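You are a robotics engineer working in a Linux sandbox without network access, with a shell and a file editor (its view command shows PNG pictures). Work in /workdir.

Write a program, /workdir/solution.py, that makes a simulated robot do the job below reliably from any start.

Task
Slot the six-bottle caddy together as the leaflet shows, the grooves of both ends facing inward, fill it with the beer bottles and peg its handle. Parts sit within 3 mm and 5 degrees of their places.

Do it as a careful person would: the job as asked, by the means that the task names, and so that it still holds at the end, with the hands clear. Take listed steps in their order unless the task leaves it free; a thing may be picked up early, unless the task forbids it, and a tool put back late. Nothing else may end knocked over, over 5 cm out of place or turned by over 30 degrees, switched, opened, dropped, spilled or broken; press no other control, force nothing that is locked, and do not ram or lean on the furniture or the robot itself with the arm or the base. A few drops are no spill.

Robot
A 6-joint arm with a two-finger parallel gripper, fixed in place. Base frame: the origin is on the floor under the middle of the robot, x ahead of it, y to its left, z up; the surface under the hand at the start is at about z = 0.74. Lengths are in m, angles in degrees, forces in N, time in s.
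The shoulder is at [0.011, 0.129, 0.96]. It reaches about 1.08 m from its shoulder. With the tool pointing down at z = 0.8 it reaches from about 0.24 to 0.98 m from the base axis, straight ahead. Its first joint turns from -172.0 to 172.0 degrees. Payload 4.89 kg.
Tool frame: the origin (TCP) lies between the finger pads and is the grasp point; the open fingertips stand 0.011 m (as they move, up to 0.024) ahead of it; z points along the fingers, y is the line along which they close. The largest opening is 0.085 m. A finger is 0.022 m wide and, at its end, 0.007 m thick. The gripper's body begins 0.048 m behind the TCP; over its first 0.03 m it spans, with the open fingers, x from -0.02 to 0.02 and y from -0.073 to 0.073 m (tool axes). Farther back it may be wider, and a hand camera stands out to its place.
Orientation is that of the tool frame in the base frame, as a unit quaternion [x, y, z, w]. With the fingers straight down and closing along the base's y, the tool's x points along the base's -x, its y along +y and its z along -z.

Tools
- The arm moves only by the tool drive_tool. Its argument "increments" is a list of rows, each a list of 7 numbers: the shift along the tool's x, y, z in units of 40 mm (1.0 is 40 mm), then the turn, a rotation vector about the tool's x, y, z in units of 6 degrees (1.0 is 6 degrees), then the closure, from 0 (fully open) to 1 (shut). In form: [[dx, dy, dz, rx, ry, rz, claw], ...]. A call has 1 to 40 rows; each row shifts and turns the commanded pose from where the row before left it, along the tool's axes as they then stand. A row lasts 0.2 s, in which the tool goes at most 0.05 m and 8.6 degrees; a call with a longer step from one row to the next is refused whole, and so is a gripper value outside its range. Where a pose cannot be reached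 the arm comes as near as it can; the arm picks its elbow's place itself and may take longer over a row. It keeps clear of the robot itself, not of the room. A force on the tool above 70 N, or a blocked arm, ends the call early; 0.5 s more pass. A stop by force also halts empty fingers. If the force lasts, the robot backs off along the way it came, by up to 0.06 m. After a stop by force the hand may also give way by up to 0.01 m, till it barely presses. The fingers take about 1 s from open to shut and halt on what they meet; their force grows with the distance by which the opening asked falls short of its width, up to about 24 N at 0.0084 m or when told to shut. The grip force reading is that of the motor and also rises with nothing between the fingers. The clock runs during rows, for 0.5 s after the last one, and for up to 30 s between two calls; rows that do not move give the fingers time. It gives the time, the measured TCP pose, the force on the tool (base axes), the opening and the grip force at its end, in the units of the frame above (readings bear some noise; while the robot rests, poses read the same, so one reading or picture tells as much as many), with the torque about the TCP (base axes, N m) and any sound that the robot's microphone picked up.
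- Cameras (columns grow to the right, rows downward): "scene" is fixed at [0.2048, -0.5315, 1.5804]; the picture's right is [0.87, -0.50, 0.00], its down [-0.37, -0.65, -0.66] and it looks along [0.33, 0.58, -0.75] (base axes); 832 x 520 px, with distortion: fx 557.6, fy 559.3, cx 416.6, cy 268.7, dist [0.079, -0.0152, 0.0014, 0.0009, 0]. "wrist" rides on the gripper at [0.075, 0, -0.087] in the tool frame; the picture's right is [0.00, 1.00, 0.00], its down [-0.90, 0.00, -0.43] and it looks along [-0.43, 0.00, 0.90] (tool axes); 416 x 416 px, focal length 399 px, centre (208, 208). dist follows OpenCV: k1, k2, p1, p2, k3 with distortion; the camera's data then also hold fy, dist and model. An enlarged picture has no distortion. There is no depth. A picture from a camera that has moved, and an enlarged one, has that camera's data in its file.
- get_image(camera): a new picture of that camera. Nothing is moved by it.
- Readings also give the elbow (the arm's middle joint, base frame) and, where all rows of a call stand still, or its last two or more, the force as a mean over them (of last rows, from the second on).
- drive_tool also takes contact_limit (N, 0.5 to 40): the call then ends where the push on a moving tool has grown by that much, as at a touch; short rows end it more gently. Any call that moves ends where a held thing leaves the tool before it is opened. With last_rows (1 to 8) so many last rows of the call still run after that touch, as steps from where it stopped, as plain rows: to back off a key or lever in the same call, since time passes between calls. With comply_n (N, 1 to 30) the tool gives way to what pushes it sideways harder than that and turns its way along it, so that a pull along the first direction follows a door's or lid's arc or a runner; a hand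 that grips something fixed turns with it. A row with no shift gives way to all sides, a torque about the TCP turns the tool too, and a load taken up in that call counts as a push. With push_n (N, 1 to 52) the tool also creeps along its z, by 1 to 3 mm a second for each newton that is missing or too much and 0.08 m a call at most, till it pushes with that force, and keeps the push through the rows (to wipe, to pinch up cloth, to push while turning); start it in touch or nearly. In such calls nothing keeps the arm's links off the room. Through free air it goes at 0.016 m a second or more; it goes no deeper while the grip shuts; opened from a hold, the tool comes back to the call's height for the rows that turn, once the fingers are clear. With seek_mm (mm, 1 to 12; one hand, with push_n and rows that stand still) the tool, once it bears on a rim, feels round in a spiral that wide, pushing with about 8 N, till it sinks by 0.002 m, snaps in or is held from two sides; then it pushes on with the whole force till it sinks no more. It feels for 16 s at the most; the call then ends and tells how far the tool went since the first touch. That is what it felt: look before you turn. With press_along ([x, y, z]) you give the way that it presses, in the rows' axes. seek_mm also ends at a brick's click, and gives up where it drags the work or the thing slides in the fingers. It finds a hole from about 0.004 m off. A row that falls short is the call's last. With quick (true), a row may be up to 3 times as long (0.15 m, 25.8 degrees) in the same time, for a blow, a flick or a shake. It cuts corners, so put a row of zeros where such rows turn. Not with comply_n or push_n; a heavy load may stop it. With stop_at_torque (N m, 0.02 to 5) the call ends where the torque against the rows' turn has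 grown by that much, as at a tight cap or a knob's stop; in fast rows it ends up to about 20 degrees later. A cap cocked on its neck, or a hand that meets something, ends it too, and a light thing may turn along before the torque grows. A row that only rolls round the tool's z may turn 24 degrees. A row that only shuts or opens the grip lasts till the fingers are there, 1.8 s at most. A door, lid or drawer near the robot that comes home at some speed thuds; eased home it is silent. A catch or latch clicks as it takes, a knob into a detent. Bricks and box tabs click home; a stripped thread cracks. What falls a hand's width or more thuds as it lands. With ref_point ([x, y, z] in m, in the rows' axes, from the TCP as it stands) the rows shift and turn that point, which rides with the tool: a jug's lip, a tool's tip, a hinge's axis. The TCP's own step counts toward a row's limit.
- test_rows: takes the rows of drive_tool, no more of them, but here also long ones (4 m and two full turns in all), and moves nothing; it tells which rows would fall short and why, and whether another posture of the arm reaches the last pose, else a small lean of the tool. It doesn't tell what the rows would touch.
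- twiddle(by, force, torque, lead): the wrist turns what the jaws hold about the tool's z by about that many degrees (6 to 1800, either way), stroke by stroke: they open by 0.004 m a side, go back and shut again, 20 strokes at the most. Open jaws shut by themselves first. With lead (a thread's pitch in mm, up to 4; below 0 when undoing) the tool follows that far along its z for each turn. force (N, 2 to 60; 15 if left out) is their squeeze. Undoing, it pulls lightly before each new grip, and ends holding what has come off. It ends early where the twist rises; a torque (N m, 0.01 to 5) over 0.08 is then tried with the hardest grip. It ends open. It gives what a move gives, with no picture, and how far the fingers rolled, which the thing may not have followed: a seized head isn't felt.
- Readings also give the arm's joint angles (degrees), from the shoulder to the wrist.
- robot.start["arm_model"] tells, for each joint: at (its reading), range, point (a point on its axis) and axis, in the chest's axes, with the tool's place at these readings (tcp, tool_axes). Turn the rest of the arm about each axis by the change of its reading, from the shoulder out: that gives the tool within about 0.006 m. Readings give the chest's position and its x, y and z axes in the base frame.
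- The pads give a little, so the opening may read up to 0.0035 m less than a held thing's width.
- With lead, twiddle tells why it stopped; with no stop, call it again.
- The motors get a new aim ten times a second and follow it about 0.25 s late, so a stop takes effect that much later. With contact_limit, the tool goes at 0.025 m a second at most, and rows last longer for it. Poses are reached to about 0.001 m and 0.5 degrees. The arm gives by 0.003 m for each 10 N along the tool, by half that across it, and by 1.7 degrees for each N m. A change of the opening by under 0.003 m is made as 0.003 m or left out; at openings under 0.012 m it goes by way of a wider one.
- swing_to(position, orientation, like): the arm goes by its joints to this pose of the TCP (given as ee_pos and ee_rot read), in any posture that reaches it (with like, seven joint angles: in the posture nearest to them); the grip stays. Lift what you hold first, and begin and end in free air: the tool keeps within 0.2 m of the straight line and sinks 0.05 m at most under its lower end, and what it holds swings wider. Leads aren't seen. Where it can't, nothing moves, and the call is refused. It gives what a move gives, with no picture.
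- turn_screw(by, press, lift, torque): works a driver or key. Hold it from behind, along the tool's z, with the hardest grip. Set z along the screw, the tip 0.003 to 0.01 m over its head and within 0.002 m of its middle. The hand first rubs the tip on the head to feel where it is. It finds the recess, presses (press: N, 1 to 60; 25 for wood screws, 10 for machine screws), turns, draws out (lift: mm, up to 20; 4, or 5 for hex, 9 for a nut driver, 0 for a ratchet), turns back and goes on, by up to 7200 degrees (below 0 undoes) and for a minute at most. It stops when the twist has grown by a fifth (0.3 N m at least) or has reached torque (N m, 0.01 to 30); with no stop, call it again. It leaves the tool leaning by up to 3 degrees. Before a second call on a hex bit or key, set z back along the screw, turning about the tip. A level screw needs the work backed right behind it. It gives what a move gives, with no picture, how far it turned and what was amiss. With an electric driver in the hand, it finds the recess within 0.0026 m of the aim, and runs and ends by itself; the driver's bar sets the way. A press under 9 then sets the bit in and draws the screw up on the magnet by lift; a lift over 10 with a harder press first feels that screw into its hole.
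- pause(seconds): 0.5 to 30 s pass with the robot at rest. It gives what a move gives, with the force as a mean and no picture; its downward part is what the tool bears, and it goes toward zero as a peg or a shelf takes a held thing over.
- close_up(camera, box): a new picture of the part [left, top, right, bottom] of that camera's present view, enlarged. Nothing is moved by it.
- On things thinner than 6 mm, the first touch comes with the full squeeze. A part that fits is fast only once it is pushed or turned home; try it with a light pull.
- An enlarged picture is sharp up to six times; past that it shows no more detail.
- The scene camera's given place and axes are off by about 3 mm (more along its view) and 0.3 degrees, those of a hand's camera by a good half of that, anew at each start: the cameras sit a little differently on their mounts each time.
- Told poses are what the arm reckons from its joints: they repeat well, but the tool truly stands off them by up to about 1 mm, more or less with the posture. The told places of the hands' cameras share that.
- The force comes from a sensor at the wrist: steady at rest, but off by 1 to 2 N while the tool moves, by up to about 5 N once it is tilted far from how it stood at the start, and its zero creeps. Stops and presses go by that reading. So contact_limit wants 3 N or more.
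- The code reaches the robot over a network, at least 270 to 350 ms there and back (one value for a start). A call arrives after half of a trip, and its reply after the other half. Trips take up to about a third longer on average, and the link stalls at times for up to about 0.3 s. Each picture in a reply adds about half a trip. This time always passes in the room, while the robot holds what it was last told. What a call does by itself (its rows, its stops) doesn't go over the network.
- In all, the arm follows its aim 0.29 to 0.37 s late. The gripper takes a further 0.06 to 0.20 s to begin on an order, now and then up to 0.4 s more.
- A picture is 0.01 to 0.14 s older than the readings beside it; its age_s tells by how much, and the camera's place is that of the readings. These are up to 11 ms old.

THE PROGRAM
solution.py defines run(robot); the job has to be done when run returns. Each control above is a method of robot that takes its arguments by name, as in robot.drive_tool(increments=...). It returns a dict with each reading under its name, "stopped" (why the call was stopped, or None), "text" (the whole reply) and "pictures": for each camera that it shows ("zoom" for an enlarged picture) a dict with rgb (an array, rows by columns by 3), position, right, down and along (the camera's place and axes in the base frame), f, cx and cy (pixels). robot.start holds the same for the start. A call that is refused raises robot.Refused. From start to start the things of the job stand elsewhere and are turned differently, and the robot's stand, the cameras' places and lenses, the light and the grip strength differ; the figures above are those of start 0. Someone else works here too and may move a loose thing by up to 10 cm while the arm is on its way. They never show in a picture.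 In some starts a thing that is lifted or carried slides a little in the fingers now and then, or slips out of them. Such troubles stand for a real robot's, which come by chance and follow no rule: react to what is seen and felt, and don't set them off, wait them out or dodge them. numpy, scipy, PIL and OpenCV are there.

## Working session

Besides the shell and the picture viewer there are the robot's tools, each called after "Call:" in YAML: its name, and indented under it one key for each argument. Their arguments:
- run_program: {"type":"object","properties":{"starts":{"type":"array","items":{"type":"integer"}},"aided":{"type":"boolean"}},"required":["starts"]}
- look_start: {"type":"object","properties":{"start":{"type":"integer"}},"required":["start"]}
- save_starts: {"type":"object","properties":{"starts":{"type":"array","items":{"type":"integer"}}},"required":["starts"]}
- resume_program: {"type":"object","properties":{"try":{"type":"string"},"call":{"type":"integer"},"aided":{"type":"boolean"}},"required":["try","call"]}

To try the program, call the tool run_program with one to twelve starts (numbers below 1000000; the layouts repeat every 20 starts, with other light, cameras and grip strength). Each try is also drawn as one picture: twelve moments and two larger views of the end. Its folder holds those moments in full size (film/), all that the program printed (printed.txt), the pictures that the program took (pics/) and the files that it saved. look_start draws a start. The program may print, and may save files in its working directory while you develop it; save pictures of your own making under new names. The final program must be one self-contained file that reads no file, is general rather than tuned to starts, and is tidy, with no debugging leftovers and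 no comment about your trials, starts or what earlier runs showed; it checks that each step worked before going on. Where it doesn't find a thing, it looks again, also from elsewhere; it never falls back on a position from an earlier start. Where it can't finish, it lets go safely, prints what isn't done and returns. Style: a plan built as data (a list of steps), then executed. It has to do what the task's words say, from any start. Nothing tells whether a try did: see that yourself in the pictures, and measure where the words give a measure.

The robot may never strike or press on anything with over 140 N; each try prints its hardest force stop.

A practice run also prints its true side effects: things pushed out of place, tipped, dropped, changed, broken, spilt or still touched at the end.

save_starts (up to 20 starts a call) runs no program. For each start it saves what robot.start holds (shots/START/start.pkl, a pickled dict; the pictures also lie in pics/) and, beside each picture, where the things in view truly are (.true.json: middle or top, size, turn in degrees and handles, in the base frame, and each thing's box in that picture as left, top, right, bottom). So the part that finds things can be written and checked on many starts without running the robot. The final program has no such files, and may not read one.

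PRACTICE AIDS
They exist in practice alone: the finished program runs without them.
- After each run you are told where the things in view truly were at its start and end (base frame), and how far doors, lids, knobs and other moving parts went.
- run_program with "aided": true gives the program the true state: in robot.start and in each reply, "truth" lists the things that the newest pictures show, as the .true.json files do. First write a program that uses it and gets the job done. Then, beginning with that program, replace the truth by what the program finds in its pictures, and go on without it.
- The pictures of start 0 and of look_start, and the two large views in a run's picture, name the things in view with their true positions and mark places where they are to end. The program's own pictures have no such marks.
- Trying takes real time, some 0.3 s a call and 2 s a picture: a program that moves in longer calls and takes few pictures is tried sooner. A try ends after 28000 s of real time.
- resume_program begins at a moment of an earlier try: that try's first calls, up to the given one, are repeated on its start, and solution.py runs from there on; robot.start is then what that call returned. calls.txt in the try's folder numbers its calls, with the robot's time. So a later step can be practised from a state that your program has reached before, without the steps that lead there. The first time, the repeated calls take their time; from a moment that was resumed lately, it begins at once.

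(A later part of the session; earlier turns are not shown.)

```bash
cd /workdir; cat src/c_vision.py
```

```text
# ---------------------------------------------------------------- pictures

class View:
    """One picture with the pose that the robot tells for its camera."""

    def __init__(self, picture):
        self.rgb = np.asarray(picture["rgb"])
        self.f, self.centre = picture["f"], np.array([picture["cx"], picture["cy"]])
        axes = np.column_stack([picture[k] for k in ("right", "down", "along")])
        self.told = np.eye(4)
        self.told[:3, :3] = Rotation.from_matrix(axes).as_matrix()
        self.told[:3, 3] = np.array(picture["position"]) * 1000
        self.camera, self.tool, self.blockers = self.told, None, []
        self.size = np.array(self.rgb.shape[1::-1])
        self.tone = cv2.GaussianBlur(np.sqrt(self.rgb.astype(np.float32) + 8), (0, 0), 0.7)

    def pixels(self, local):
        return self.centre + self.f * local[..., :2] / np.maximum(local[..., 2:], 1.0)

    def project(self, points):
        return self.pixels(apply(inverse(self.camera), points))

    def inside(self, pixels, margin=4):
        return np.all((pixels > margin) & (pixels < self.size - margin), axis=-1)

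    def sample(self, pixels, image=None):
        """The picture's values on a 2-d grid of pixels."""
        grid = (pixels - 0.5).astype(np.float32)
        return cv2.remap(self.tone if image is None else image, grid[..., 0], grid[..., 1],
                         cv2.INTER_LINEAR, borderMode=cv2.BORDER_REPLICATE)


def hidden(points, eye, bodies, margin):
    """Which points lie behind one of the bodies, (shape, pose) pairs, seen from eye, by more than the margin."""
    result = np.zeros(len(points), bool)
    for shape, T in bodies:
        inv = inverse(T)
        start, ray = apply(inv, points), apply(inv, eye) - apply(inv, points)
        for planes in shape.solids:
            depth = start @ planes[:, :3].T + planes[:, 3] + margin
            rate = ray @ planes[:, :3].T
            cut = -depth / np.where(np.abs(rate) < 1e-9, 1e-9, rate)
            enter = np.where(rate < 0, cut, 0).max(1)
            leave = np.where(rate >= 0, cut, 1).min(1)
            result |= np.maximum(enter, 0) < np.minimum(leave, 1)
    return result


def visible_edges(view, shape, T, blockers, spacing=5):
    """Points on the shape's edges that the view shows: shape points, pixels, pixel normals, mm per pixel, weights."""
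    local = inverse(view.camera) @ T
    scale = max(np.linalg.norm(local[:3, 3]), 150.0) / view.f
    points, tangents, counts = shape.outline(spacing * scale, inverse(local)[:3, 3])
    seen = apply(local, points)
    pixels = view.pixels(seen)
    along = view.pixels(apply(local, points + tangents)) - pixels
    scales = seen[:, 2] / view.f
    weights = 0.5 / np.sqrt(np.maximum(counts, 3)) / ((0.12 + 3e-4 * seen[:, 2]) ** 2 + (0.35 * scales) ** 2)
    keep = view.inside(pixels) & (seen[:, 2] > 20) & (np.linalg.norm(along, axis=1) * scales > 0.25)
    for bodies, margin in (([(shape, T)], 1.1), ([*blockers, *view.blockers], 0.2)):
        keep[keep] = ~hidden(apply(T, points[keep]), view.camera[:3, 3], bodies, margin)
    along = unit(along[keep])
    return points[keep], pixels[keep], np.column_stack([-along[:, 1], along[:, 0]]), scales[keep], weights[keep]


def find_edges(view, pixels, normals, reach):
    """The offset along each normal of the likeliest picture edge within reach, and its strength."""
    step = max(0.5, reach.max() / 40)
    count = int(np.ceil((reach.max() + 2) / step))
    offsets = np.arange(-count, count + 1) * step
    tangents = np.column_stack([normals[:, 1], -normals[:, 0]])
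    line = pixels[:, None] + offsets[None, :, None] * normals[:, None]
    profile = np.mean([view.sample(line + s * tangents[:, None]) for s in (-3, -1.5, 0, 1.5, 3)], axis=0)
    slope = np.linalg.norm(profile[:, 2:] - profile[:, :-2], axis=2) / (2 * step)
    left, mid, right = slope[:, :-2], slope[:, 1:-1], slope[:, 2:]
    offsets = offsets[2:-2]
    near = np.exp(-1.5 * (offsets / reach[:, None]) ** 2) * (np.abs(offsets) <= reach[:, None])
    score = np.where((mid >= left) & (mid > right), np.sqrt(mid) * near, 0)
    rows, best = np.arange(len(pixels)), score.argmax(1)
    a, b, c = left[rows, best], mid[rows, best], right[rows, best]
    fine = np.clip(0.5 * (a - c) / np.minimum(a - 2 * b + c, -1e-6), -0.5, 0.5)
    return offsets[best] + fine * step, np.where(score[rows, best] > 0, b, 0)


@dataclass
class Fit:
    """Fitted values and how sure they are; for each sighting, the edge points in view and those that agree."""
    values: np.ndarray
    spread: np.ndarray
    shown: np.ndarray
    agreed: np.ndarray
    pose: np.ndarray = None

    def support(self, which=slice(None)):
        return self.agreed[which].sum() / (self.shown[which].sum() + 3)


def adjust(sightings, blockers, sigmas, reaches):
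    """Finds the values that lay model edges on picture edges.

    A sighting is (view, shape, place); place(values) is the shape's pose as that view sees it.
    sigmas tell how far each value may be from zero, reaches how far (mm) each round looks.
    """
    sigmas = np.array(sigmas, float)
    free = np.flatnonzero(sigmas > 0)
    values, spread = np.zeros(len(sigmas)), sigmas.copy()
    for reach in reaches:
        found = []
        for k, (view, shape, place) in enumerate(sightings):
            fellows = [(s, at(values)) for v, s, at in sightings if v is view and at is not place]
            points, pixels, normals, scales, weights = visible_edges(view, shape, place(values), [*blockers, *fellows])
            if len(points):
                offsets, strength = find_edges(view, pixels, normals, np.maximum(reach / scales, 1.5))
                goal = (pixels * normals).sum(1) + offsets
                found.append((view, place, points, normals, goal, scales, weights, strength, np.full(len(goal), k)))
        if not found:
            return Fit(values, spread, np.zeros(len(sightings)), np.zeros(len(sightings)))

        def misses(v):
            return np.concatenate([((view.project(apply(place(v), points)) * normals).sum(1) - goal) * scales
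                                   for view, place, points, normals, goal, scales, *_ in found])

        scales, weights, strength, owner = (np.concatenate([f[k] for f in found]) for k in (5, 6, 7, 8))
        trust = np.clip((strength - 0.04) / 0.2, 0, 1)
        noise = np.hypot(0.15, 0.35 * scales)
        miss = misses(values)
        slopes = np.column_stack([(misses(values + 0.01 * np.eye(len(values))[k]) - miss) / 0.01 for k in free])
        change = np.zeros(len(free))
        for width in (1.0, 0.6, 0.4, 0.3, 0.3, 0.3):
            rest = miss + slopes @ change
            weight = weights * trust / (1 + (rest / np.maximum(width * reach, noise)) ** 2) ** 2
            normal = slopes.T @ (slopes * weight[:, None]) + np.diag(sigmas[free] ** -2)
            change = -np.linalg.solve(normal, slopes.T @ (weight * miss) + values[free] / sigmas[free] ** 2)
        values[free] += change
    spread[free] = np.sqrt(np.diag(np.linalg.inv(normal)))
    agree = (np.abs(miss + slopes @ change) < np.hypot(0.5, 0.8 * scales)) * np.clip(2 * trust, 0, 1)
    return Fit(values, spread, *(np.bincount(owner, w, len(sightings)) for w in (np.ones(len(owner)), agree)))


NEAR, WIDE = (2.5, 1.5, 1, 0.8), (8, 5, 3, 2, 1.2, 0.8)


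def fit_pose(views, shape, guess, sigmas, blockers=(), reaches=WIDE):
    """The pose near guess at which the shape matches the views; sigmas are in level axes along its heading."""
    def place(values):
        return about_frame(levelled(guess), values) @ guess

    fit = adjust([(view, shape, place) for view in views], blockers, sigmas, reaches)
    fit.pose = place(fit.values)
    return fit


def edge_field(view, xs, ys, z, cell):
    """How strongly and in which direction edges run on the level z, as doubled-angle vectors on a grid."""
    fine = [(v[:, None] + np.array([-1, 0, 1]) * cell / 3).ravel().astype(np.float32) for v in (xs, ys)]
    to_camera = inverse(view.camera).astype(np.float32)
    pixels = view.pixels(fine[0][:, None, None] * to_camera[:3, 0] + fine[1][None, :, None] * to_camera[:3, 1]
                         + z * to_camera[:3, 2] + to_camera[:3, 3])
    image = view.sample(pixels)
    dx, dy = cv2.Sobel(image, -1, 0, 1, scale=0.125), cv2.Sobel(image, -1, 1, 0, scale=0.125)
    xx, yy, xy = (np.einsum("ijk,ijk->ij", a, b) for a, b in ((dx, dx), (dy, dy), (dx, dy)))
    weight = view.inside(pixels) / (xx + yy + 0.06)
    doubled = np.dstack([(yy - xx) * weight, -2 * xy * weight]).astype(np.float32)
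    return cv2.GaussianBlur(doubled, (0, 0), 2.0)[1::3, 1::3]


def search(views, shape, stances, xs, ys, cell, count=6):
    """The poses, out of the stances moved anywhere within xs and ys, at which the views best show the shape."""
    pad = int(max(np.abs(apply(T, shape.skin)[:, :2]).max() for T in stances) / cell) + 2
    grid = [np.arange(low - pad * cell, high + (pad + 1) * cell, cell) for low, high in (xs, ys)]
    rows, columns = (len(g) - 2 * pad for g in grid)
    middle = np.array([np.mean(xs), np.mean(ys), 0])
    fields, found = {}, []
    for stance in stances:
        score, T = np.zeros((rows, columns), np.float32), shifted(stance, middle)
        for view in views:
            eye = view.camera[:3, 3]
            points, tangents, _ = shape.outline(2.5 * cell, apply(inverse(T), eye))
            points, tangents = apply(T, points), tangents @ T[:3, :3].T
            keep = ~hidden(points, eye, [(shape, T)], 1.1)
            for point, tangent in zip(points[keep], tangents[keep]):
                level = round(point[2] / cell) * cell
                if (view, level) not in fields:
                    fields[view, level] = edge_field(view, *grid, level, cell)
                slant = (point - eye) / (point[2] - eye[2])
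                i, j = np.clip(np.round((point - middle + slant * (level - point[2]))[:2] / cell).astype(int) + pad,
                               0, 2 * pad)
                angle = 2 * np.arctan2(*(tangent - slant * tangent[2])[1::-1])
                patch = fields[view, level][i:i + rows, j:j + columns]
                score += patch[..., 0] * np.float32(np.cos(angle)) + patch[..., 1] * np.float32(np.sin(angle))
        peaks = np.argwhere(score == cv2.dilate(score, np.ones((7, 7))))
        for i, j in peaks[np.argsort(-score[tuple(peaks.T)])[:count]]:
            found.append((score[i, j], shifted(stance, [grid[0][i + pad], grid[1][j + pad], 0])))
    best = []
    for _, T in sorted(found, key=lambda pair: -pair[0]):
        if len(best) < count and all(travel(shape, T, other) > 4 * cell for other in best):
            best.append(T)
    return best


def travel(shape, A, B):
    """The farthest that any point of the shape lies apart between two poses."""
    return np.linalg.norm(apply(A, shape.skin) - apply(B, shape.skin), axis=1).max()


def spot(views, shape, stances, xs, ys, cell, sigmas, blockers=(), count=6):
    """Fits of the shape at the likeliest places within xs and ys, the best first."""
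    fits = [fit_pose(views, shape, T, sigmas, blockers, [r for r in WIDE if r <= 2 * cell])
            for T in search(views, shape, stances, xs, ys, cell, count)]
    return sorted(fits, key=lambda fit: -fit.agreed.sum() * fit.support())
```

```bash
cd /workdir; cat src/d_arm.py src/e_room.py src/f_parts.py
```

```text
# ---------------------------------------------------------------- the arm

DOWN = np.diag([-1.0, 1.0, -1.0, 1.0])
MOUNT = np.array([[0, -0.9027, -0.4303, 75.0], [1, 0, 0, 0], [0, -0.4303, 0.9027, -87.4], [0, 0, 0, 1]])
BASE = np.array([60.0, 0.0, 960.0])
UPPER_ARM, FOREARM, WRIST_SIDE, WRIST_STEP, HAND_LENGTH = 425.0, 392.0, 134.0, 99.8, 242.0
LINK_RADIUS, FULL_OPENING, SENSOR_BACK = 55.0, 85.0, 142.0


def tool_pose(position, yaw=0.0, lean=0.0):
    """Fingers down, closing along the yawed y, the camera at -x; a lean above zero points them away from it."""
    return pose(*position, yaw) @ DOWN @ motion([0, 0, 0, 0, -lean, 0])


def wrist_axes(position, pointing):
    """The wrist's place from the base, the axis of the shoulder and that of the middle wrist joint."""
    wrist = position - HAND_LENGTH * pointing - BASE
    swing = np.arctan2(wrist[1], wrist[0]) - np.arcsin(min(1.0, WRIST_SIDE / np.hypot(*wrist[:2])))
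    across = np.array([-np.sin(swing), np.cos(swing), 0])
    return wrist, across, unit(np.cross(pointing, across))


def roll(T):
    """The last joint's angle."""
    middle = wrist_axes(T[:3, 3], T[:3, 2])[2]
    return np.degrees(np.arctan2(middle @ T[:3, 1], -middle @ T[:3, 0]))


def rolled(position, pointing, angle):
    """The tool pose with the last joint at that angle."""
    T, x = pose(*position), -wrist_axes(position, pointing)[2]
    T[:3, :3] = np.column_stack([x, np.cross(pointing, x), pointing])
    return T @ pose(yaw=angle)


def skeleton(T):
    """The corners of the arm from the shoulder to the hand; None where the pose is out of easy reach."""
    wrist, across, middle = wrist_axes(T[:3, 3], T[:3, 2])
    tip, ahead = wrist - WRIST_STEP * middle, np.cross(across, UP)
    span = np.hypot(tip @ ahead, tip[2])
    if not 230 < span < 806 or tip @ ahead < 90 or abs(roll(T)) > 168 or abs(across @ T[:3, 2]) > 0.9:
        return None
    rise = np.arctan2(tip[2], tip @ ahead) + np.arccos((UPPER_ARM ** 2 + span ** 2 - FOREARM ** 2) / (2 * UPPER_ARM * span))
    elbow, side = UPPER_ARM * (np.cos(rise) * ahead + np.sin(rise) * UP), WRIST_SIDE * across
    return BASE + np.array([side, elbow + side, elbow, tip - side, tip, wrist, wrist + 60 * T[:3, 2]])


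def robot_bodies(T, opening):
    """The whole robot as it hides things from a camera that stands apart."""
    links, corners = Shape(), skeleton(T)
    if corners is not None:
        cube = np.array(list(product(about(LINK_RADIUS), repeat=3)))
        for a, b in zip(corners, corners[1:]):
            links.solids.append(ConvexHull(np.concatenate([a + cube, b + cube])).equations)
    return [(fingers(round(opening), 2.0), T), (PALM, T), (links, np.eye(4))]


def between(A, B, step=40.0, turn=7.0):
    """Evenly spaced poses after A up to B."""
    change = vector(inverse(A) @ B)
    count = max(1, int(np.ceil(max(np.linalg.norm(change[:3]) / step, np.linalg.norm(change[3:]) / turn))))
    return [A @ motion(change * k / count) for k in range(1, count + 1)]


def arc(A, B):
    """Poses after A up to B that swing round the base and keep the last joint within its range."""
    def state(T):
        out = T[:3, 3] - BASE
        return np.r_[np.hypot(*out[:2]), np.arctan2(out[1], out[0]), out[2], roll(T), T[:3, 2]]

    a, b = state(A), state(B)
    count = int(np.linalg.norm((b - a) / [30, 30 / a[0], 30, 6, 0.1, 0.1, 0.1])) + 1
    states = (a + (b - a) * k / count for k in range(1, count))
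    return [rolled(BASE + [s[0] * np.cos(s[1]), s[0] * np.sin(s[1]), s[2]], unit(s[4:]), s[3]) for s in states] + [B]


class Arm:
    """Moves the tool and takes pictures; poses are in the frame in which the hand camera is placed."""

    def __init__(self, robot):
        self.robot, self.reply = robot, {}
        self.pose, self.offset = np.eye(4), np.zeros(3)
        self.hand_fix, self.scene_fix = np.eye(4), np.eye(4)
        self.asked = FULL_OPENING
        self.scene = robot.start["pictures"]["scene"]
        self.note(robot.start)
        self.hand_view(robot.start["pictures"]["wrist"], 1.0)

    def note(self, reply):
        self.pose = self.pose.copy()
        if list(reply["ee_rot"]) != list(self.reply.get("ee_rot", ())):
            self.pose[:3, :3] = Rotation.from_quat(reply["ee_rot"]).as_matrix()
        self.pose[:3, 3] = np.array(reply["ee_pos"]) * 1000 + self.offset
        self.force = np.array(reply["contact_force"])
        self.torque = reply["wrist_torque"] + np.cross(self.pose[:3, 2] * SENSOR_BACK / 1000, self.force)
        self.width, self.reply = reply["width"] * 1000, reply

    def drive(self, path, **options):
        """Runs the tool through the poses of path, one row each; tells why it stopped early, if it did."""
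        claw = float(np.clip(1 - self.asked / FULL_OPENING, 0, 1))
        rows = [[*map(float, vector(inverse(a) @ b) / [40, 40, 40, 6, 6, 6]), claw]
                for a, b in zip([self.pose] + path, path)]
        for first in range(0, len(rows), 40):
            self.note(self.robot.drive_tool(increments=rows[first:first + 40], **options))
            if self.reply["stopped"]:
                break
        return self.reply["stopped"]

    def move(self, target, step=10.0, **options):
        return self.drive(between(self.pose, target, step, step / 4), **options)

    def shift(self, offset, step=10.0, **options):
        return self.move(shifted(self.pose, offset), step, **options)

    def grip(self, opening):
        self.asked = opening
        self.drive([self.pose])

    def hand_view(self, picture, gain=0.2):
        view = View(picture)
        view.camera, view.tool = view.told @ self.hand_fix, view.told @ inverse(MOUNT)
        view.blockers = [(fingers(round(self.width), 2.0), view.tool)]
        self.offset += gain * (view.tool[:3, 3] - np.array(self.reply["ee_pos"]) * 1000 - self.offset)
        self.pose = view.tool
        return view

    def zoom(self, camera, pixels, size, least):
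        """An enlarged picture of the square round the pixels, in a picture of that size."""
        low, high = pixels.min(0), pixels.max(0)
        side = int(np.clip((high - low).max() * 1.1, least, min(size)))
        corner = np.clip((low + high - side) / 2, 0, np.array(size) - side).astype(int)
        return self.robot.close_up(camera=camera, box=[*map(int, corner), *map(int, corner + side)])["pictures"]["zoom"]

    def look(self, points=None, least=110):
        """A picture from the hand camera, enlarged round the points if there are any."""
        if points is None:
            return self.hand_view(self.robot.get_image(camera="wrist")["pictures"]["wrist"])
        local = apply(inverse(self.pose @ MOUNT @ self.hand_fix), points)
        pixels = np.clip(208 + 399.2 * local[:, :2] / np.maximum(local[:, 2:], 1), 0, 416)
        return self.hand_view(self.zoom("wrist", pixels, (416, 416), least))

    def look_from_afar(self, points):
        """An enlarged picture of the points from the scene camera."""
        whole = View(self.scene)
        whole.camera = self.scene_fix @ whole.told
        view = View(self.zoom("scene", whole.project(points), whole.size, 80))
        view.camera, view.blockers = self.scene_fix @ view.told, robot_bodies(self.pose, self.width)
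        return view


# ---------------------------------------------------------------- routes

CRUISE_Z = 1010.0


@dataclass(eq=False)
class Thing:
    shape: Shape
    pose: np.ndarray
    kind: object = None
    seat: np.ndarray = None


class Room:
    """What stands where, and ways for the hand through it; a load is a thing with its pose in the tool frame."""

    def __init__(self):
        self.things = [Thing(TABLE, pose(z=TABLE_Z))]

    def add(self, *fields):
        self.things.append(Thing(*fields))
        return self.things[-1]

    def bodies(self, *but):
        return [(thing.shape, thing.pose) for thing in self.things if thing not in but]

    def gaps(self, poses, opening, load=None, but=(), most=40.0):
        """For each tool pose, how far robot and load stay from everything; below zero in touch or out of reach."""
        skin = np.concatenate([PALM.skin, fingers(round(opening)).skin]
                              + ([apply(load[1], load[0].shape.skin)] if load else []))
        bodies = [(shape, inverse(T), apply(T, shape.skin))
                  for shape, T in self.bodies(*but, *(load or ())[:1])]
        lows, highs = (np.array([pick(points, axis=0) for _, _, points in bodies]) for pick in (np.min, np.max))
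        result = np.full(len(poses), most)
        for k, T in enumerate(poses):
            corners = skeleton(T)
            if corners is None:
                result[k] = -1000
                continue
            links = spaced(np.stack([corners[2:-1], corners[3:]], 1), 30.0)[0]
            for points, radius in ((apply(T, skin), 0), (links, LINK_RADIUS)):
                reach = most + radius
                for b in np.flatnonzero(np.all((lows < points.max(0) + reach) & (highs > points.min(0) - reach), 1)):
                    near = points[np.all((points > lows[b] - reach) & (points < highs[b] + reach), 1)]
                    local = apply(bodies[b][1], near).T
                    for planes in bodies[b][0].solids if len(near) else ():
                        result[k] = min(result[k], (planes[:, :3] @ local + planes[:, 3:]).max(0).min() - radius)
        return result

    def route(self, start, goal, opening, load=None):
        """Rows from start to goal, high above the table where the reach allows, and slower close to things."""
        ends = self.gaps([start, goal], opening, load)
        if ends[1] < 0:
            return None
        for stops in self.detours(start, goal, load):
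            path = [start]
            for stop in stops + [goal]:
                path += arc(path[-1], stop) if travel(PALM, path[-1], stop) > 0.01 else []
            if any(skeleton(T) is None for T in path[1:]):
                continue
            gaps = self.gaps(path, opening, load)
            aside = np.array([[np.hypot(*(T - end)[:2, 3]) + abs(roll(T) - roll(end)) for end in (start, goal)]
                              for T in path])
            if np.all(gaps >= np.minimum(15, (np.minimum(ends - 1, 1.5) + 0.3 * aside).min(1))):
                steps = np.clip(np.minimum(gaps[:-1], gaps[1:]), 8, 40)
                return [T for a, b, step in zip(path, path[1:], steps) for T in between(a, b, step, step / 5)] + [goal]
        return None

    def detours(self, start, goal, load):
        """Lists of stops between start and goal, the plainest first."""
        if travel(PALM, start, goal) < 100:
            yield []
        skin = np.concatenate([fingers(0).skin] + ([apply(load[1], load[0].shape.skin)] if load else []))
        hang = max(T[2, 3] - apply(T, skin)[:, 2].min() for T in (start, goal))
        lowest = max(start[2, 3], goal[2, 3])
        heights = [*np.arange(CRUISE_Z + hang, lowest, -30), lowest]
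        for height, inward in product(heights, (0, 100, 200)):
            first, last = (raised(T, height) for T in (start, goal))
            yield [first, drawn_in(first, height, inward), drawn_in(last, height, inward), last]


def raised(T, height):
    """T lifted toward that height as far as the arm reaches."""
    for z in np.arange(height, T[2, 3], -10):
        if skeleton(lifted := shifted(T, UP * (z - T[2, 3]))) is not None:
            return lifted
    return T


def drawn_in(T, height, least):
    """T at that height, drawn toward the base by least or as much more as the arm needs."""
    inward = unit((BASE - T[:3, 3]) * [1, 1, 0])
    for way in range(least, 400, 10):
        moved = rolled(T[:3, 3] + inward * way + UP * (height - T[2, 3]), T[:3, 2], roll(T))
        if skeleton(moved) is not None:
            return moved
    return T


# ---------------------------------------------------------------- the parts

@dataclass(eq=False)
class Kind:
    """How one kind of part is handled."""
    name: str
    shape: Shape
    width: float      # between the pads
    opening: float    # of the fingers as they come and go
    grips: list       # tool poses in the part's frame, the best first
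    turns: tuple      # turns about z that leave the part the same
    lift: float       # takes it clear of its tray
    tips: np.ndarray  # its leading corners
    push: float       # seats it, in N

    def turned(self, T):
        return [T @ pose(yaw=turn) for turn in self.turns]


def grips(x, depth, leans, yaws=(0,)):
    """Tool poses with the fingertips that deep below the part's origin."""
    return [along(tool_pose([x, 0, -depth], yaw, lean), z=-fingertip(10)) for lean in leans for yaw in yaws]


def corner_grips(leans):
    """Tool poses that take a lying peg's head with the pads' lowest corners, leaning so far once it is upright."""
    return [along(tool_pose([5, 0, -7], 0, lean), x=11, z=-fingertip(10)) for lean in leans]


def corners(xs, ys, z):
    return np.array(list(product(xs, ys, [z])), float)


ROUND, LEANS = tuple(range(0, 360, 30)), (0, -15, 15, -28, 28)
ENDS = Kind("end", END, 12, 34, grips(0, 42 - END_TOP, (*LEANS, -40, 40), (90, -90)), (0,), 26,
            corners([0], about(45), -TENON), 10)
MAPLE, RED = (Kind(name, SLAT, 6, 22, grips(-28, 15, LEANS), (0, 180), 16, corners(about(100), [0], -28), 5)
              for name in ("maple slat", "red slat"))
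LONG = Kind("long divider", LONG_DIVIDER, 9, 26, grips(15, 24, LEANS), (0, 180), 16, corners(about(93), [0], -66), 8)
SHORT = Kind("short divider", SHORT_DIVIDER, 9, 18, grips(20, 12, (-25,)) + grips(-20, 12, (25,)), (0, 180), 16,
             corners(about(40), [0], -60), 5)
BOTTLES = Kind("bottle", BOTTLE, 26.5, 48, grips(0, 22, LEANS), ROUND, 14, corners([0], [0], -166), 8)
HANDLES = Kind("handle", HANDLE, 14.6, 26, grips(-22, 15, (25, 12, 0)) + grips(-22, 15, (0, -15), (180,)), (0, 180), 20,
               corners([HANDLE_HALF], [0], -HANDLE_HEIGHT / 2), 0)
PEGS = Kind("peg", PEG, 13, 28, grips(0, 10, (0,)) + corner_grips((45, 55, 35, 65)), ROUND, 26,
            corners([0], [0], -43.5), 12)
SECOND_HOLDS = grips(HANDLE_HALF - 65, 15, (0, -15, 15), (180,)) + grips(HANDLE_HALF - 65, 15, (15, 0))

# What each tray holds, in the frame of the middle of its top.
BOARD_TRAY = ([(MAPLE, pose(41, y, 19)) for y in range(-102, 69, 34)]
              + [(LONG, pose(-138, 0, 57, 90)), (SHORT, pose(-94, -73, 51, 90)), (SHORT, pose(-94, 73, 51, 90)),
                 (ENDS, pose(59, 118, 0, -90))])
BOTTLE_TRAY = ([(BOTTLES, pose(x, y, 160)) for y in (18, -58) for x in (-101, -1, 99)]
               + [(HANDLES, pose(-1, 121, 29)), (ENDS, pose(59, -126, 0, 90))])
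PEG_HOLES = [pose(x, 78, 28) for x in (-51, 49)]


def assembly(members):
    """One shape out of (shape, pose) pairs."""
    whole = Shape()
    for shape, T in members:
        whole.add(shape, T)
    return whole
```

```bash
cd /workdir; cat src/g1_site.py
```

```text
# ---------------------------------------------------------------- moving and seeing

class Trouble(Exception):
    """A step did not work out."""


class Missing(Trouble):
    """A thing is not where it was last known to be."""

    def __init__(self, thing, text):
        super().__init__(text)
        self.thing = thing


# How far a fit may move a thing: three shifts and three turns.
FLAT, AT_REST = (6, 6, 0.5, 0, 0, 3), (1.5, 1.5, 0.3, 0.1, 0.1, 0.5)
IN_HAND, SLID = (1, 0.8, 0.4, 0.2, 0.6, 0.2), (5, 1, 5, 0.3, 4, 0.3)
LEANING = (0.3, 0.3, 0.1, 0.1, 0.7, 0.2)
CADDY, SCENE = (1.5, 1.5, 0.7, 0.08, 0.08, 1), (1.5, 1.5, 1.5, 0.12, 0.12, 0.12)
SIDES = ((0, 0), (60, 0), (-60, 0), (0, -25), (120, 0), (-120, 0))


def vantage(target, distance, yaw, lean=0.0):
    """The tool pose that has the target a little above the middle of the hand camera's picture."""
    T = tool_pose([0, 0, 0], yaw, lean)
    camera = T @ MOUNT
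    return shifted(T, target - unit(camera[:3, 2] - 0.15 * camera[:3, 1]) * distance - camera[:3, 3])


class Site:
    """The arm, what it holds and what it knows of the table."""

    def __init__(self, robot):
        self.arm, self.room = Arm(robot), Room()
        self.floor, self.floor_z, self.trays = None, FLOOR_Z, []
        self.load, self.gripped = None, None

    def spare(self, kind):
        return [thing for thing in self.room.things if thing.kind is kind and thing.seat is None]

    def built(self, *kinds):
        return [thing for thing in self.room.things if thing.seat is not None and (thing.kind in kinds or not kinds)]

    def check(self, stopped):
        """Passes on why a move stopped, unless the part has gone from the fingers."""
        if self.load:
            part, hold = self.load
            if self.arm.width < part.kind.width / 2:
                self.load = None
                raise Missing(part, f"the {part.kind.name} slipped out of the fingers")
            part.pose = self.arm.pose @ hold
        return stopped

    def go(self, goal):
        path = self.room.route(self.arm.pose, goal, self.arm.width, self.load)
        if path is None:
            raise Trouble("no clear way for the hand")
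        if self.check(self.arm.drive(path)):
            raise Trouble("the hand met something on its way")

    def shift(self, offset, step=10.0, **options):
        return self.check(self.arm.shift(offset, step, **options))

    def visit(self, target, distance, stances):
        """Takes the hand to each of those vantage poses, given as (yaw, lean), that it can get to."""
        for stance in stances:
            T = vantage(target, distance, *stance)
            if self.room.gaps([T], self.arm.width, self.load)[0] > 20 and \
                    self.room.route(self.arm.pose, T, self.arm.width, self.load):
                self.go(T)
                yield

    def survey(self):
        """Finds the floor and both trays with what they hold."""
        arm, views = self.arm, []
        self.room, self.trays = Room(), []
        self.table = self.room.things[0]
        for y in sorted((-280, 90, 460), reverse=bool(arm.pose[1, 3] > 90)):
            self.go(tool_pose([430, y, 1190]))
            views.append(arm.look())
        area = (400, 950), (-550, 700), 4
        fit = spot(views, FLOOR, [pose(z=FLOOR_Z, yaw=a) for a in range(0, 180, 3)], *area, FLAT)[0]
        if fit.support() < 0.4:
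            raise Trouble("the caddy's floor was not found")
        outward = fit.pose[:3, 0] @ (fit.pose[:3, 3] - BASE) > 0
        self.floor = self.room.add(FLOOR, fit.pose @ pose(yaw=0 if outward else 180), None, np.eye(4))
        self.room.add(LEAFLET, pose(*fit.pose[:2, 3], TABLE_Z))
        stocks = []
        for contents in (BOARD_TRAY, BOTTLE_TRAY):
            filled = assembly([(TRAY, np.eye(4))] + [(kind.shape, T) for kind, T in contents if kind is not ENDS])
            fit = spot(views, filled, [pose(z=TRAY_Z, yaw=a) for a in range(0, 360, 3)], *area, FLAT)[0]
            if fit.support() < 0.3:
                raise Trouble("a tray was not found")
            self.trays.append(self.room.add(TRAY, fit.pose))
            stocks.append((filled, [(self.room.add(kind.shape, fit.pose @ T, kind), T) for kind, T in contents]))
        self.calibrate()
        for view in views:
            view.camera = view.told @ arm.hand_fix
        for tray, (filled, stock) in zip(self.trays, stocks):
            guess = pose(*tray.pose[:2, 3], self.floor_z + TRAY_Z - FLOOR_Z, heading(tray.pose))
            tray.pose = fit_pose(views, filled, guess, (3, 3, 0.1, 0, 0, 1)).pose
            for part, T in stock:
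                part.pose = tray.pose @ T
        for T in PEG_HOLES:
            self.room.add(PEG, self.trays[1].pose @ T, PEGS)
        self.tell_slats(views)

    def tell_slats(self, views):
        """The two reddest slats are the red ones."""
        def redness(slat):
            points = apply(slat.pose, corners(np.linspace(-80, 80, 9), [0], 0))
            view = min(views, key=lambda v: np.linalg.norm(v.camera[:3, 3] - slat.pose[:3, 3]))
            red, green, blue = np.median(view.sample(view.project(points)[None])[0], axis=0)
            return red / (green + blue)

        for slat in sorted(self.spare(MAPLE), key=redness)[-2:]:
            slat.kind = RED

    def calibrate(self):
        """Finds how both cameras truly sit, from the floor seen from several sides."""
        arm, floor = self.arm, self.floor.pose
        others = self.room.bodies(self.floor)
        sides = ((340, 0, -25), (430, 60, 18), (450, 100, 0), (220, 100, 0), (220, 0, 0), (220, -100, 0), (450, -100, 0),
                 (430, -60, 18))
        views = [arm.look(apply(floor, FLOOR.skin))
                 for distance, *stance in sides for _ in self.visit(floor[:3, 3], distance, [stance])]

        def seen_by(view):
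            return lambda v: view.camera @ inverse(view.told @ motion(v[6:])) @ floor @ motion(v[:6])

        fit = adjust([(view, FLOOR, seen_by(view)) for view in views], others,
                     (5, 5, 2, 0.05, 0.05, 3, 2, 2, 2, 0.25, 0.25, 0.25), WIDE)
        if len(views) < 3 or min(map(fit.support, range(len(views)))) < 0.4:
            raise Trouble("the caddy's floor has moved")
        arm.hand_fix, floor = motion(fit.values[6:]), floor @ motion(fit.values[:6])
        self.floor.pose, self.floor_z = floor, floor[2, 3]
        self.go(tool_pose([380, -np.sign(arm.scene["position"][1]) * 250, 1150]))
        arm.scene_fix = np.eye(4)
        view = arm.look_from_afar(apply(floor, FLOOR.skin * 1.2))
        fit = spot([view], FLOOR, [shifted(floor, -floor[:3, 3] * [1, 1, 0])], about(25, floor[0, 3]),
                   about(25, floor[1, 3]), 2, (3, 3, 3, 0.3, 0.3, 0.3), others)[0]
        if fit.support() < 0.4:
            raise Trouble("the caddy's floor has moved")
        arm.scene_fix = floor @ inverse(fit.pose)

    def caddy(self, *but):
        """The caddy as far as it is built, as one shape, and everything else."""
        members = [thing for thing in self.built() if thing not in but and thing.kind is not BOTTLES]
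        shape = assembly((thing.shape, inverse(self.floor.pose) @ thing.pose) for thing in members)
        return shape, self.room.bodies(*but, *members)

    def move_caddy(self, floor):
        change = floor @ inverse(self.floor.pose)
        for thing in self.built():
            thing.pose = change @ thing.pose

    def views(self, *things):
        """A picture from the hand and one from afar that shows the caddy and those things."""
        near = self.arm.look()
        self.check(None)
        points = np.concatenate([apply(thing.pose, thing.shape.skin) for thing in (self.floor, *things)])
        return near, self.arm.look_from_afar(points)

    def sight(self, *loose):
        """Measures the caddy, the held part and the loose (thing, sigmas) against each other with both cameras.

        Tells for each loose thing how well it was seen.
        """
        loose = list(loose) + ([(self.load[0], IN_HAND)] if self.load else [])
        views = self.views(*(thing for thing, _ in loose), *self.built(ENDS))
        ends = self.built(ENDS) if self.built(HANDLES) else []
        for end in ends:
            poses = [self.floor.pose @ end.seat @ motion([0, 0, 0, 0, lean, 0]) for lean in (0, -1.2, 1.2, -2.4, 2.4)]
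            end.pose = self.likeliest(end, poses, (1, 1, 1, 0, 1, 0), views).pose
            end.pose = poses[0] @ motion(vector(inverse(poses[0]) @ end.pose) * [0, 0, 0, 0, 1, 0])
        return self.match([(end, LEANING) for end in ends] + loose, *views)[len(ends):]

    def likeliest(self, thing, poses, sigmas, views):
        """The best of the fits that begin at those poses."""
        others = self.room.bodies(thing, *self.trays)
        fits = (fit_pose(views, thing.shape, T, sigmas, others, WIDE[1:]) for T in poses)
        return max(fits, key=lambda fit: fit.agreed.sum() * fit.support())

    def match(self, loose, near, far):
        things = [thing for thing, _ in loose]
        caddy, others = self.caddy(*things)
        floor = pose(*self.floor.pose[:2, 3], self.floor_z, heading(self.floor.pose))
        starts = [floor] + [thing.pose for thing in things]
        pivots = [levelled(T) for T in starts]
        if self.load:
            starts[-1], pivots[-1] = self.arm.pose @ self.gripped, along(self.arm.pose, z=14)

        def placer(k, pivot, start):
            return lambda v: about_frame(pivot, v[6 * k:6 * k + 6]) @ start

        def from_afar(place):
            return lambda v: about_frame(floor, v[:6]) @ place(v)

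        shapes = [caddy] + [thing.shape for thing in things]
        places = [placer(k, *pair) for k, pair in enumerate(zip(pivots, starts), 1)]
        sightings = [sighting for shape, place in zip(shapes, places)
                     for sighting in ((near, shape, place), (far, shape, from_afar(place)))]
        sigmas = np.concatenate([SCENE, CADDY, *(s for _, s in loose)])
        fit = adjust(sightings, others, sigmas, (3, *NEAR))
        wider = np.r_[sigmas[:-6], SLID] if self.load else sigmas
        other = adjust(sightings, others, wider, (12, *WIDE))
        gain = (other.agreed - fit.agreed).reshape(-1, 2).sum(1) / (fit.shown.reshape(-1, 2).sum(1) + 40)
        slid = self.load and gain[-1] > 0.2
        if slid or gain.max() > 0.2:
            fit = other
        if fit.support(slice(2)) < 0.6:
            raise Missing(self.floor, "the caddy is not where it was")
        poses = [place(fit.values) for place in places]
        self.move_caddy(poses[0])
        for thing, T in zip(things, poses[1:]):
            thing.pose = T
        if self.load:
            self.load = things[-1], inverse(self.arm.pose) @ poses[-1]
            self.gripped = self.load[1] if slid else self.gripped
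        return [fit.support(slice(2 * k, 2 * k + 2)) for k in range(1, len(shapes))]

    def find_caddy(self):
        """Looks for the caddy round its last place, from one side after another."""
        arm, floor = self.arm, self.floor.pose
        stances = [pose(z=self.floor_z, yaw=heading(floor) + a) for a in range(-45, 46, 3)]
        for _ in self.visit(floor[:3, 3], 520, SIDES):
            caddy, others = self.caddy()
            views = [arm.look(), arm.look_from_afar(apply(floor, caddy.skin * [2, 2.4, 1]))]
            fit = spot(views, caddy, stances, about(140, floor[0, 3]), about(140, floor[1, 3]), 3, FLAT, others)[0]
            if fit.support() > 0.55:
                return self.move_caddy(fit.pose)
        raise Trouble("the caddy was not found again")

    def find_peg(self, peg):
        """Looks for a peg that stands or lies on the table, round its last place and then round its tray."""
        arm, level = self.arm, self.floor_z + TABLE_Z - FLOOR_Z
        stances = [pose(z=level + 43.5)] + [pose(z=level + 6.5, yaw=a) @ motion([0, 0, 0, 0, 90, 0])
                                            for a in range(0, 360, 20)]
        ring = apply(self.trays[1].pose, circle(200, 0, 8))
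        places = sorted(ring, key=lambda place: np.linalg.norm(place - peg.pose[:3, 3]))
        for sides, (x, y, _) in product((SIDES, SIDES[::-1]), places):
            for _ in islice(self.visit(np.array([x, y, level]), 380, sides), 1):
                view, others = arm.look(), self.room.bodies(peg, self.table)
                for fit in spot([view], PEG, stances, about(130, x), about(130, y), 2, FLAT, others, 12):
                    log('  peg?', view.n, fit.pose[:3, 3], '%.2f' % fit.support(), fit.shown, brown(view, fit.pose))
                    if fit.support() > 0.5 and brown(view, fit.pose) and self.confirm_peg(peg, fit.pose, view):
                        return
        raise Trouble("a peg was not found")

    def confirm_peg(self, peg, guess, view):
        """Takes the guess as the peg's pose if it holds from close by, from two sides."""
        points = apply(guess, PEG.skin)
        views = [self.arm.look(points, 160) for _ in islice(self.visit(points.mean(0), 260, SIDES[1:]), 2)]
        flipped = along(guess, z=-43.5) @ motion([0, 0, 0, 180, 0, 0])
        fit = self.likeliest(peg, [guess] + [flipped] * int(abs(guess[2, 2]) < 0.5), FLAT, [view, *views])
        log('  confirm', [v.n for v in views], fit.pose[:3, 3], fit.agreed / (fit.shown + 3))
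        if len(views) == 2 and fit.support(slice(1, 3)) > 0.6:
            peg.pose = fit.pose
        return peg.pose is fit.pose


def brown(view, T):
    """Whether the picture is brown where a peg at T has its head."""
    pixels = view.project(apply(T, np.outer([-8, -12, -16, -20], UP)))
    red, green, blue = np.median(view.sample(pixels[None])[0], axis=0)
    return 1.06 < red / green < 1.5 and 1.0 < green / blue < 1.45
```

```bash
cd /workdir; cat src/g2_job.py src/h_plan.py
```

```text
# ---------------------------------------------------------------- fitting a part

DOWNWARD, FORWARD = np.array([0.0, 0.0, -1.0]), np.array([1.0, 0.0, 0.0])
STANDOFF, HOVER, FREE = 45.0, 5.0, np.inf


class Guesses:
    """Where an opening may truly be, as shifts and turns of the seat, narrowed down by tries that missed."""

    def __init__(self, tips, way, play):
        rng = np.random.default_rng(0)
        scatter = rng.normal(size=(600, 4)) * rng.choice([0.45, 0.9], size=(600, 1))
        scatter[0] = 0
        scale = np.where(np.isfinite(play), np.clip(np.array(play) / 0.55, 1, 3), 0)
        self.tips, self.play = tips, play
        self.offsets = np.column_stack([scatter[:, :3] * scale, scatter[:, 3:] * 0.2 * way])
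        self.places = np.array([apply(motion(v), tips) for v in self.offsets])
        self.weights = np.ones(len(scatter))

    def fits(self, place, tips=slice(None)):
        return np.all(np.abs(self.places - place)[:, tips] < self.play, axis=(1, 2))

    def best(self):
        if np.all(self.weights == 1):
            return np.eye(4)
        return motion(self.offsets[np.argmax([self.weights @ self.fits(place) for place in self.places])])

    def missed(self, T, blamed):
        place = apply(T, self.tips)
        self.weights = self.weights * np.where(self.fits(place), 0.2, np.where(self.fits(place, blamed), 0.4, 0.99))


class Fitting:
    """Brings the held part along a straight way to its seat on a base; left is how far it still has to go."""

    def __init__(self, site, base, seat, way):
        self.site, self.arm, self.base, self.seat, self.way = site, site.arm, base, seat, way
        self.part, self.felt = site.load[0], np.eye(4)

    def goal(self, left=0.0):
        return along(self.base.pose @ self.seat @ self.felt, *(-self.way * left))

    def direction(self):
        return self.goal()[:3, :3] @ self.way

    def miss(self, left=0.0):
        """Where each leading corner of the part is from its place, in the seat's axes."""
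        tips = self.part.kind.tips
        return apply(inverse(self.goal(left)) @ self.arm.pose @ self.site.load[1], tips) - tips

    def left(self):
        return -self.miss().mean(0) @ self.way

    def sight(self):
        self.site.sight(*([] if self.base is self.site.floor else [(self.base, AT_REST)]))

    def align(self, left, play):
        """Brings the part in line with its seat, that far short of it.

        The arm leaves out small steps and lands a little off its aim, anew each time. So each
        correction goes by way of a larger step, and later ones only nudge the aim.
        """
        arm, tips, shifts, turns = self.arm, self.part.kind.tips, 0, 0
        for attempt in range(12):
            allowed = np.clip(0.35 * np.array(play), 0.18, 1.0) * (1.3 + 0.1 * attempt)
            miss, place = self.miss(left), arm.pose @ self.site.load[1]
            tilt = vector(inverse(self.goal()) @ place)[3:]
            twisted = np.abs(tilt).max() > 0.45 or np.any(np.abs(miss - miss.mean(0)) > 0.8 * allowed)
            if not twisted and np.all(np.abs(miss) <= allowed):
                return
            turns += twisted
            change = -np.r_[miss.mean(0) / (1 + shifts), tilt * twisted / np.clip(turns, 1, 3)]
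            shifts = min(shifts + 1, 2) if np.linalg.norm(miss.mean(0)) < 2 else 0
            pivot = self.goal()
            pivot[:3, 3] = apply(place, tips).mean(0)
            detour = np.r_[1.3 * (self.way == 0) - 2 * self.way, self.way * twisted]
            tool, aside = (about_frame(pivot, change + extra) @ arm.pose for extra in (0, detour))
            self.site.check(arm.drive(between(arm.pose, aside, 4, 1.5) + [aside, tool, tool]))
            if twisted:
                arm.look(apply(place, tips))

    def feel(self, level, give):
        """Steps past an edge that is met that far from the seat; gives the corners that bear on it, if any."""
        arm, direction = self.arm, self.direction()
        force, torque = arm.force, arm.torque
        for left in np.arange(level - 3, max(level - 10 - give, 0), -6):
            self.site.shift(direction * max(1.5, self.left() - left), 5)
            twist = (arm.torque - torque) @ arm.pose[:3, 1] * (len(self.part.kind.tips) > 1)
            if (force - arm.force) @ direction > 2.5 or abs(twist) > 0.1:
                levers = apply(self.part.pose, self.part.kind.tips) - arm.pose[:3, 3]
                blamed = np.flatnonzero(np.cross(direction, levers) @ arm.pose[:3, 1] * twist > 0)
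                return list(blamed if len(blamed) else range(len(levers)))
        return []

    def thread(self, level, play, give=0):
        """Gets the part past an edge that it meets that far from its seat and that leaves it this play."""
        guesses = Guesses(self.part.kind.tips, self.way, play)
        self.advance(level + HOVER)
        for _ in range(14):
            self.sight()
            self.felt = guesses.best()
            self.align(level + HOVER, play)
            tried = inverse(self.base.pose @ self.seat) @ self.part.pose
            blamed = self.feel(level, give)
            if not blamed:
                return
            guesses.missed(tried, blamed)
            self.site.shift(self.direction() * (self.left() - level - HOVER), 3)
        raise Trouble(f"the {self.part.kind.name} does not go in")

    def advance(self, left, past=0.0, limit=4.0):
        """Moves the part straight on till it is that far from its seat, or up to past farther till it meets something."""
        start, now, last = self.arm.pose, self.left(), max(left, 3)
        if now > left + 2.5 or past:
            marks = np.r_[np.linspace(now, last, int(max(now - last, 0) / 4) + 2)[1:], np.arange(last - 1.5, left - past - 0.1, -1.5)]
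            self.site.check(self.arm.drive([shifted(start, self.direction() * (now - mark)) for mark in marks if mark < now],
                                           contact_limit=limit))
        if self.left() > left + 3:
            raise Trouble(f"the {self.part.kind.name} caught on its way")


def centred(hold, planned):
    """The hold once the pads have centred the part and turned it parallel to them."""
    change = vector(hold @ inverse(planned))
    return motion(change * [1, 0, 1, 0, 1, 0]) @ planned


class Job(Site):
    """The kinds of step that the plan is made of."""

    def stances(self, part, poses, grip, way, lefts):
        """Those poses of a part at which the hand fits, and along the way that leads to them; the roomiest first."""
        kind, found = part.kind, []
        for T in poses:
            tools = [shifted(T @ grip, -left * (way if way is DOWNWARD else T[:3, :3] @ way)) for left in np.linspace(*lefts, 6)]
            if skeleton(tools[0]) is not None:
                coming = [along(tools[0], z=-back) for back in (0, STANDOFF / 2, STANDOFF)]
                gap = min(self.room.gaps(coming, kind.opening, but=[part], most=8).min(),
                          self.room.gaps(tools, kind.width, but=[part], most=8).min())
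                if gap > 0.8:
                    found.append((abs(roll(tools[0])) / 60 - gap, T))
        return [T for _, T in sorted(found, key=lambda pair: pair[0])]

    def choose(self, kind, seats, way, lefts):
        """A part of that kind, the pose to think of it in and a grip, for which every move is possible."""
        parts = sorted(self.spare(kind), key=lambda part: -np.linalg.norm(part.pose[:2, 3]))
        for grip, part in product(kind.grips, parts):
            starts = self.stances(part, kind.turned(part.pose), grip, DOWNWARD, (0, kind.lift))[:2]
            for start, end in product(starts, self.stances(part, seats, grip, way, lefts)[:2] if starts else ()):
                if self.room.route(shifted(start @ grip, UP * kind.lift), along(end, *(-way * lefts[1])) @ grip,
                                   kind.width, (part, inverse(grip))):
                    return part, start, grip
        raise Trouble(f"no way to bring the {kind.name} to its place")

    def take(self, part, grip, sigmas=FLAT):
        """Looks at the part from close by and shuts the fingers on it."""
        arm, kind = self.arm, part.kind
        if abs(arm.width - kind.opening) > 3:
            arm.grip(kind.opening)
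        self.go(along(part.pose @ grip, z=-STANDOFF))
        for back, reaches in ((STANDOFF, WIDE), (0, NEAR)):
            if not back and arm.move(part.pose @ grip, 5, contact_limit=6):
                raise Missing(part, f"the fingers met something at the {kind.name}")
            others = self.room.bodies(part, *self.trays)
            fit = fit_pose([arm.look()], kind.shape, part.pose, sigmas, others, reaches)
            if fit.support() < 0.35:
                raise Missing(part, f"the {kind.name} is not where it was")
            part.pose = fit.pose
        arm.grip(0)
        if abs(arm.width - kind.width) > 3.5:
            raise Missing(part, f"the fingers missed the {kind.name}")
        self.gripped = centred(inverse(arm.pose) @ part.pose, inverse(grip))
        self.load = part, self.gripped

    def let_go(self):
        part, self.load = self.load[0], None
        self.arm.grip(part.kind.opening)
        self.arm.move(along(self.arm.pose, z=-STANDOFF), 8)

    def bring(self, kind, base, seats, way, lefts):
        """Takes a part, unless one is held, and brings it to where its way into one of the seats begins."""
        if not self.load:
            part, start, grip = self.choose(kind, [base.pose @ seat for seat in seats], way, lefts)
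            part.pose = start
            self.take(part, grip)
            self.shift(UP * kind.lift, 4)
        part, hold = self.load
        ends = self.stances(part, [base.pose @ seat for seat in seats], inverse(hold), way, lefts)
        if not ends:
            raise Trouble(f"no room for the hand at the place of the {kind.name}")
        fitting = Fitting(self, base, inverse(base.pose) @ ends[0], way)
        hover = fitting.goal(lefts[1])
        top = max(apply(thing.pose, thing.shape.skin)[:, 2].max() for thing in self.built())
        rise = top + 12 - apply(hover, part.shape.skin)[:, 2].min()
        if rise > 15:
            self.go(raised(hover @ inverse(hold), (hover @ inverse(hold))[2, 3] + rise))
            fitting.sight()
        self.go(fitting.goal(lefts[1]) @ inverse(self.load[1]))
        return fitting

    def place(self, kind, seat, gates):
        """Lowers a part of that kind to its seat, past the gates: (distance from the seat, play) pairs."""
        fitting = self.bring(kind, self.floor, kind.turned(seat), DOWNWARD, (0, gates[0][0] + HOVER + 1))
        for gate in gates:
            fitting.thread(*gate)
        fitting.advance(0, 8, kind.push)
        self.settle(fitting)

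    def settle(self, fitting):
        """Lets go of the part and makes sure that it sits in its place."""
        part, seat = fitting.part, fitting.base.pose @ fitting.seat
        self.let_go()
        part.pose = seat @ pose(*(inverse(seat) @ part.pose)[:2, 3])
        part.seat = inverse(self.floor.pose) @ seat
        support, = self.sight((part, AT_REST))
        if support < 0.4:
            part.seat = None
            raise Missing(part, f"the {part.kind.name} does not sit in its place")

    def holes(self, handle):
        """Where the holes of both ends are along the handle, the rear one first."""
        return np.sort([apply(inverse(handle.pose) @ end.pose, [0, 0, HOLE_Z])[0] for end in self.built(ENDS)])

    def push_handle(self, fitting, weights):
        """Pushes on till that mean of the holes is at the handle's middle; the ends lean along with the handle."""
        for _ in range(4):
            fitting.sight()
            short = self.holes(fitting.part) @ weights
            log('  holes', self.holes(fitting.part), 'left', fitting.left(), [vector(inverse(self.floor.pose @ e.seat) @ e.pose) for e in self.built(ENDS)])
            if short < 0.8:
                return
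            self.shift(fitting.direction() * short, 3, contact_limit=4)

    def start_handle(self, gate):
        """Pushes the handle through one end until it balances there."""
        seats = HANDLES.turned(pose(z=HOLE_Z + HANDLE_HEIGHT / 2))
        fitting = self.bring(HANDLES, self.floor, seats, FORWARD, (END_X, gate[0] + HOVER + 1))
        fitting.thread(*gate)
        fitting.advance(END_X)
        fitting.part.seat = fitting.seat
        self.push_handle(fitting, (1, 0))
        self.let_go()

    def finish_handle(self, gate):
        """Takes the handle between the ends and pushes it on through the other one."""
        handle, = self.built(HANDLES)
        if not self.load:
            hole = along(self.floor.pose @ handle.seat, x=-END_X, z=-HANDLE_HEIGHT / 2)
            poses = [hole @ motion([0, 0, 0, 0, tilt, 0]) @ pose(x, 0, HANDLE_HEIGHT / 2)
                     for x in (-12, -4, 4, 12) for tilt in range(-8, 9, 2)]
            handle.pose = self.likeliest(handle, poses, (4, 0.7, 0.7, 0.5, 2, 1), self.views(handle)).pose
            self.sight((handle, (1, 0.5, 0.5, 0.5, 1, 1)))
            log('  holes', self.holes(handle), vector(inverse(self.floor.pose @ handle.seat) @ handle.pose), [vector(inverse(self.floor.pose @ e.seat) @ e.pose) for e in self.built(ENDS)])
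            left = -(inverse(self.floor.pose @ handle.seat) @ handle.pose)[0, 3]
            fitting = [grip for grip in SECOND_HOLDS
                       if self.stances(handle, [self.floor.pose @ handle.seat], grip, FORWARD, (0, left))
                       and self.stances(handle, [handle.pose], grip, DOWNWARD, (0, 0))]
            if not fitting:
                raise Trouble("no room for the hand on the handle")
            self.take(handle, fitting[0], (2, 0.5, 0.3, 0, 0.3, 0.5))
        fitting = Fitting(self, self.floor, handle.seat, FORWARD)
        fitting.sight()
        fitting.align(fitting.left(), (FREE, 1.5, 1.5))
        fitting.thread(*gate)
        fitting.advance(12)
        self.shift(DOWNWARD * 2.5, 3)
        fitting.advance(0)
        self.push_handle(fitting, (0.5, 0.5))
        self.shift(fitting.direction() * fitting.left(), 3)
        fitting.sight()
        log('  holes', self.holes(fitting.part), 'left', fitting.left(), [vector(inverse(self.floor.pose @ e.seat) @ e.pose) for e in self.built(ENDS)])
        self.let_go()
        self.sight((handle, (2, 0.5, 0.5, 0.2, 0.2, 0.2)))
        log('  holes', self.holes(handle), vector(inverse(self.floor.pose @ handle.seat) @ handle.pose), [vector(inverse(self.floor.pose @ e.seat) @ e.pose) for e in self.built(ENDS)])

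    def peg(self, outward, gate):
        """Sets a peg in the handle's hole at the far or the near end."""
        handle, = self.built(HANDLES)
        side = np.sign(handle.pose[:3, 0] @ self.floor.pose[:3, 0]) * outward
        seats = [pose(side * PEG_X, 0, 28, 90 * (1 + side) + yaw) for yaw in range(-75, 76, 25)]
        fitting = self.bring(PEGS, handle, seats, DOWNWARD, (0, gate[0] + HOVER + 1))
        fitting.sight()
        log('  holes', self.holes(handle), side)
        fitting.thread(*gate)
        fitting.advance(0, 8, PEGS.push)
        self.settle(fitting)

    def recover(self, trouble):
        """Gets clear and finds again what went missing."""
        if not self.load:
            self.arm.grip(max(self.arm.width, 30))
        if not self.built(HANDLES) or not self.load or self.load[0].kind is not HANDLES:
            self.shift(UP * 30, 5, contact_limit=10)
        thing = getattr(trouble, "thing", None)
        if thing is self.floor:
            self.find_caddy()
        elif thing and thing.kind is PEGS:
            self.find_peg(thing)


# ---------------------------------------------------------------- the plan

# The leaflet stands behind the caddy and leans back; this wedge, placed by the caddy's floor, holds it.
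LEAFLET = Shape().solid([(x, y, z) for y in about(230) for x, z in ((145, 0), (400, 0), (210, 250), (400, 250))])


def slats(kind, layer):
    return [(kind.name, Job.place, kind, pose(0, y, 28 * layer), [(SHOULDER - 28 * (layer - 1), (0.9, 0.55, FREE))])
            for y in about(GROOVE_Y)]


PLAN = [
    ("find the parts", Job.survey),
    *[("end", Job.place, ENDS, pose(x, 0, 0, yaw), [(TENON, (0.55, 0.9, FREE))]) for x, yaw in ((END_X, 180), (-END_X, 0))],
    *slats(MAPLE, 1), *slats(RED, 2), *slats(MAPLE, 3),
    ("long divider", Job.place, LONG, pose(0, 0, 60), [(END_TOP + 6, (3, FREE, FREE)), (6, (0.7, 0.5, FREE))]),
    *[("short divider", Job.place, SHORT, pose(x, 0, 60, 90), [(84, (1.1, FREE, FREE)), (30, (0.75, 0.75, FREE))])
      for x in about(NOTCH_X)],
    *[("bottle", Job.place, BOTTLES, pose(x, y, 166), [(165, (3, 3, FREE)), (84, (2.5, 2.5, FREE))])
      for x in (2 * NOTCH_X, 0, -2 * NOTCH_X) for y in about(NOTCH_X)],
    ("handle, first end", Job.start_handle, (END_X + 6 + HANDLE_HALF, (FREE, 0.7, 0.8), 8)),
    ("handle, second end", Job.finish_handle, (HANDLE_HALF - END_X + 6, (FREE, 0.7, 0.8), 8)),
    *[("peg", Job.peg, outward, (15.5, (0.55, 0.55, FREE))) for outward in (1, -1)],
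]
```

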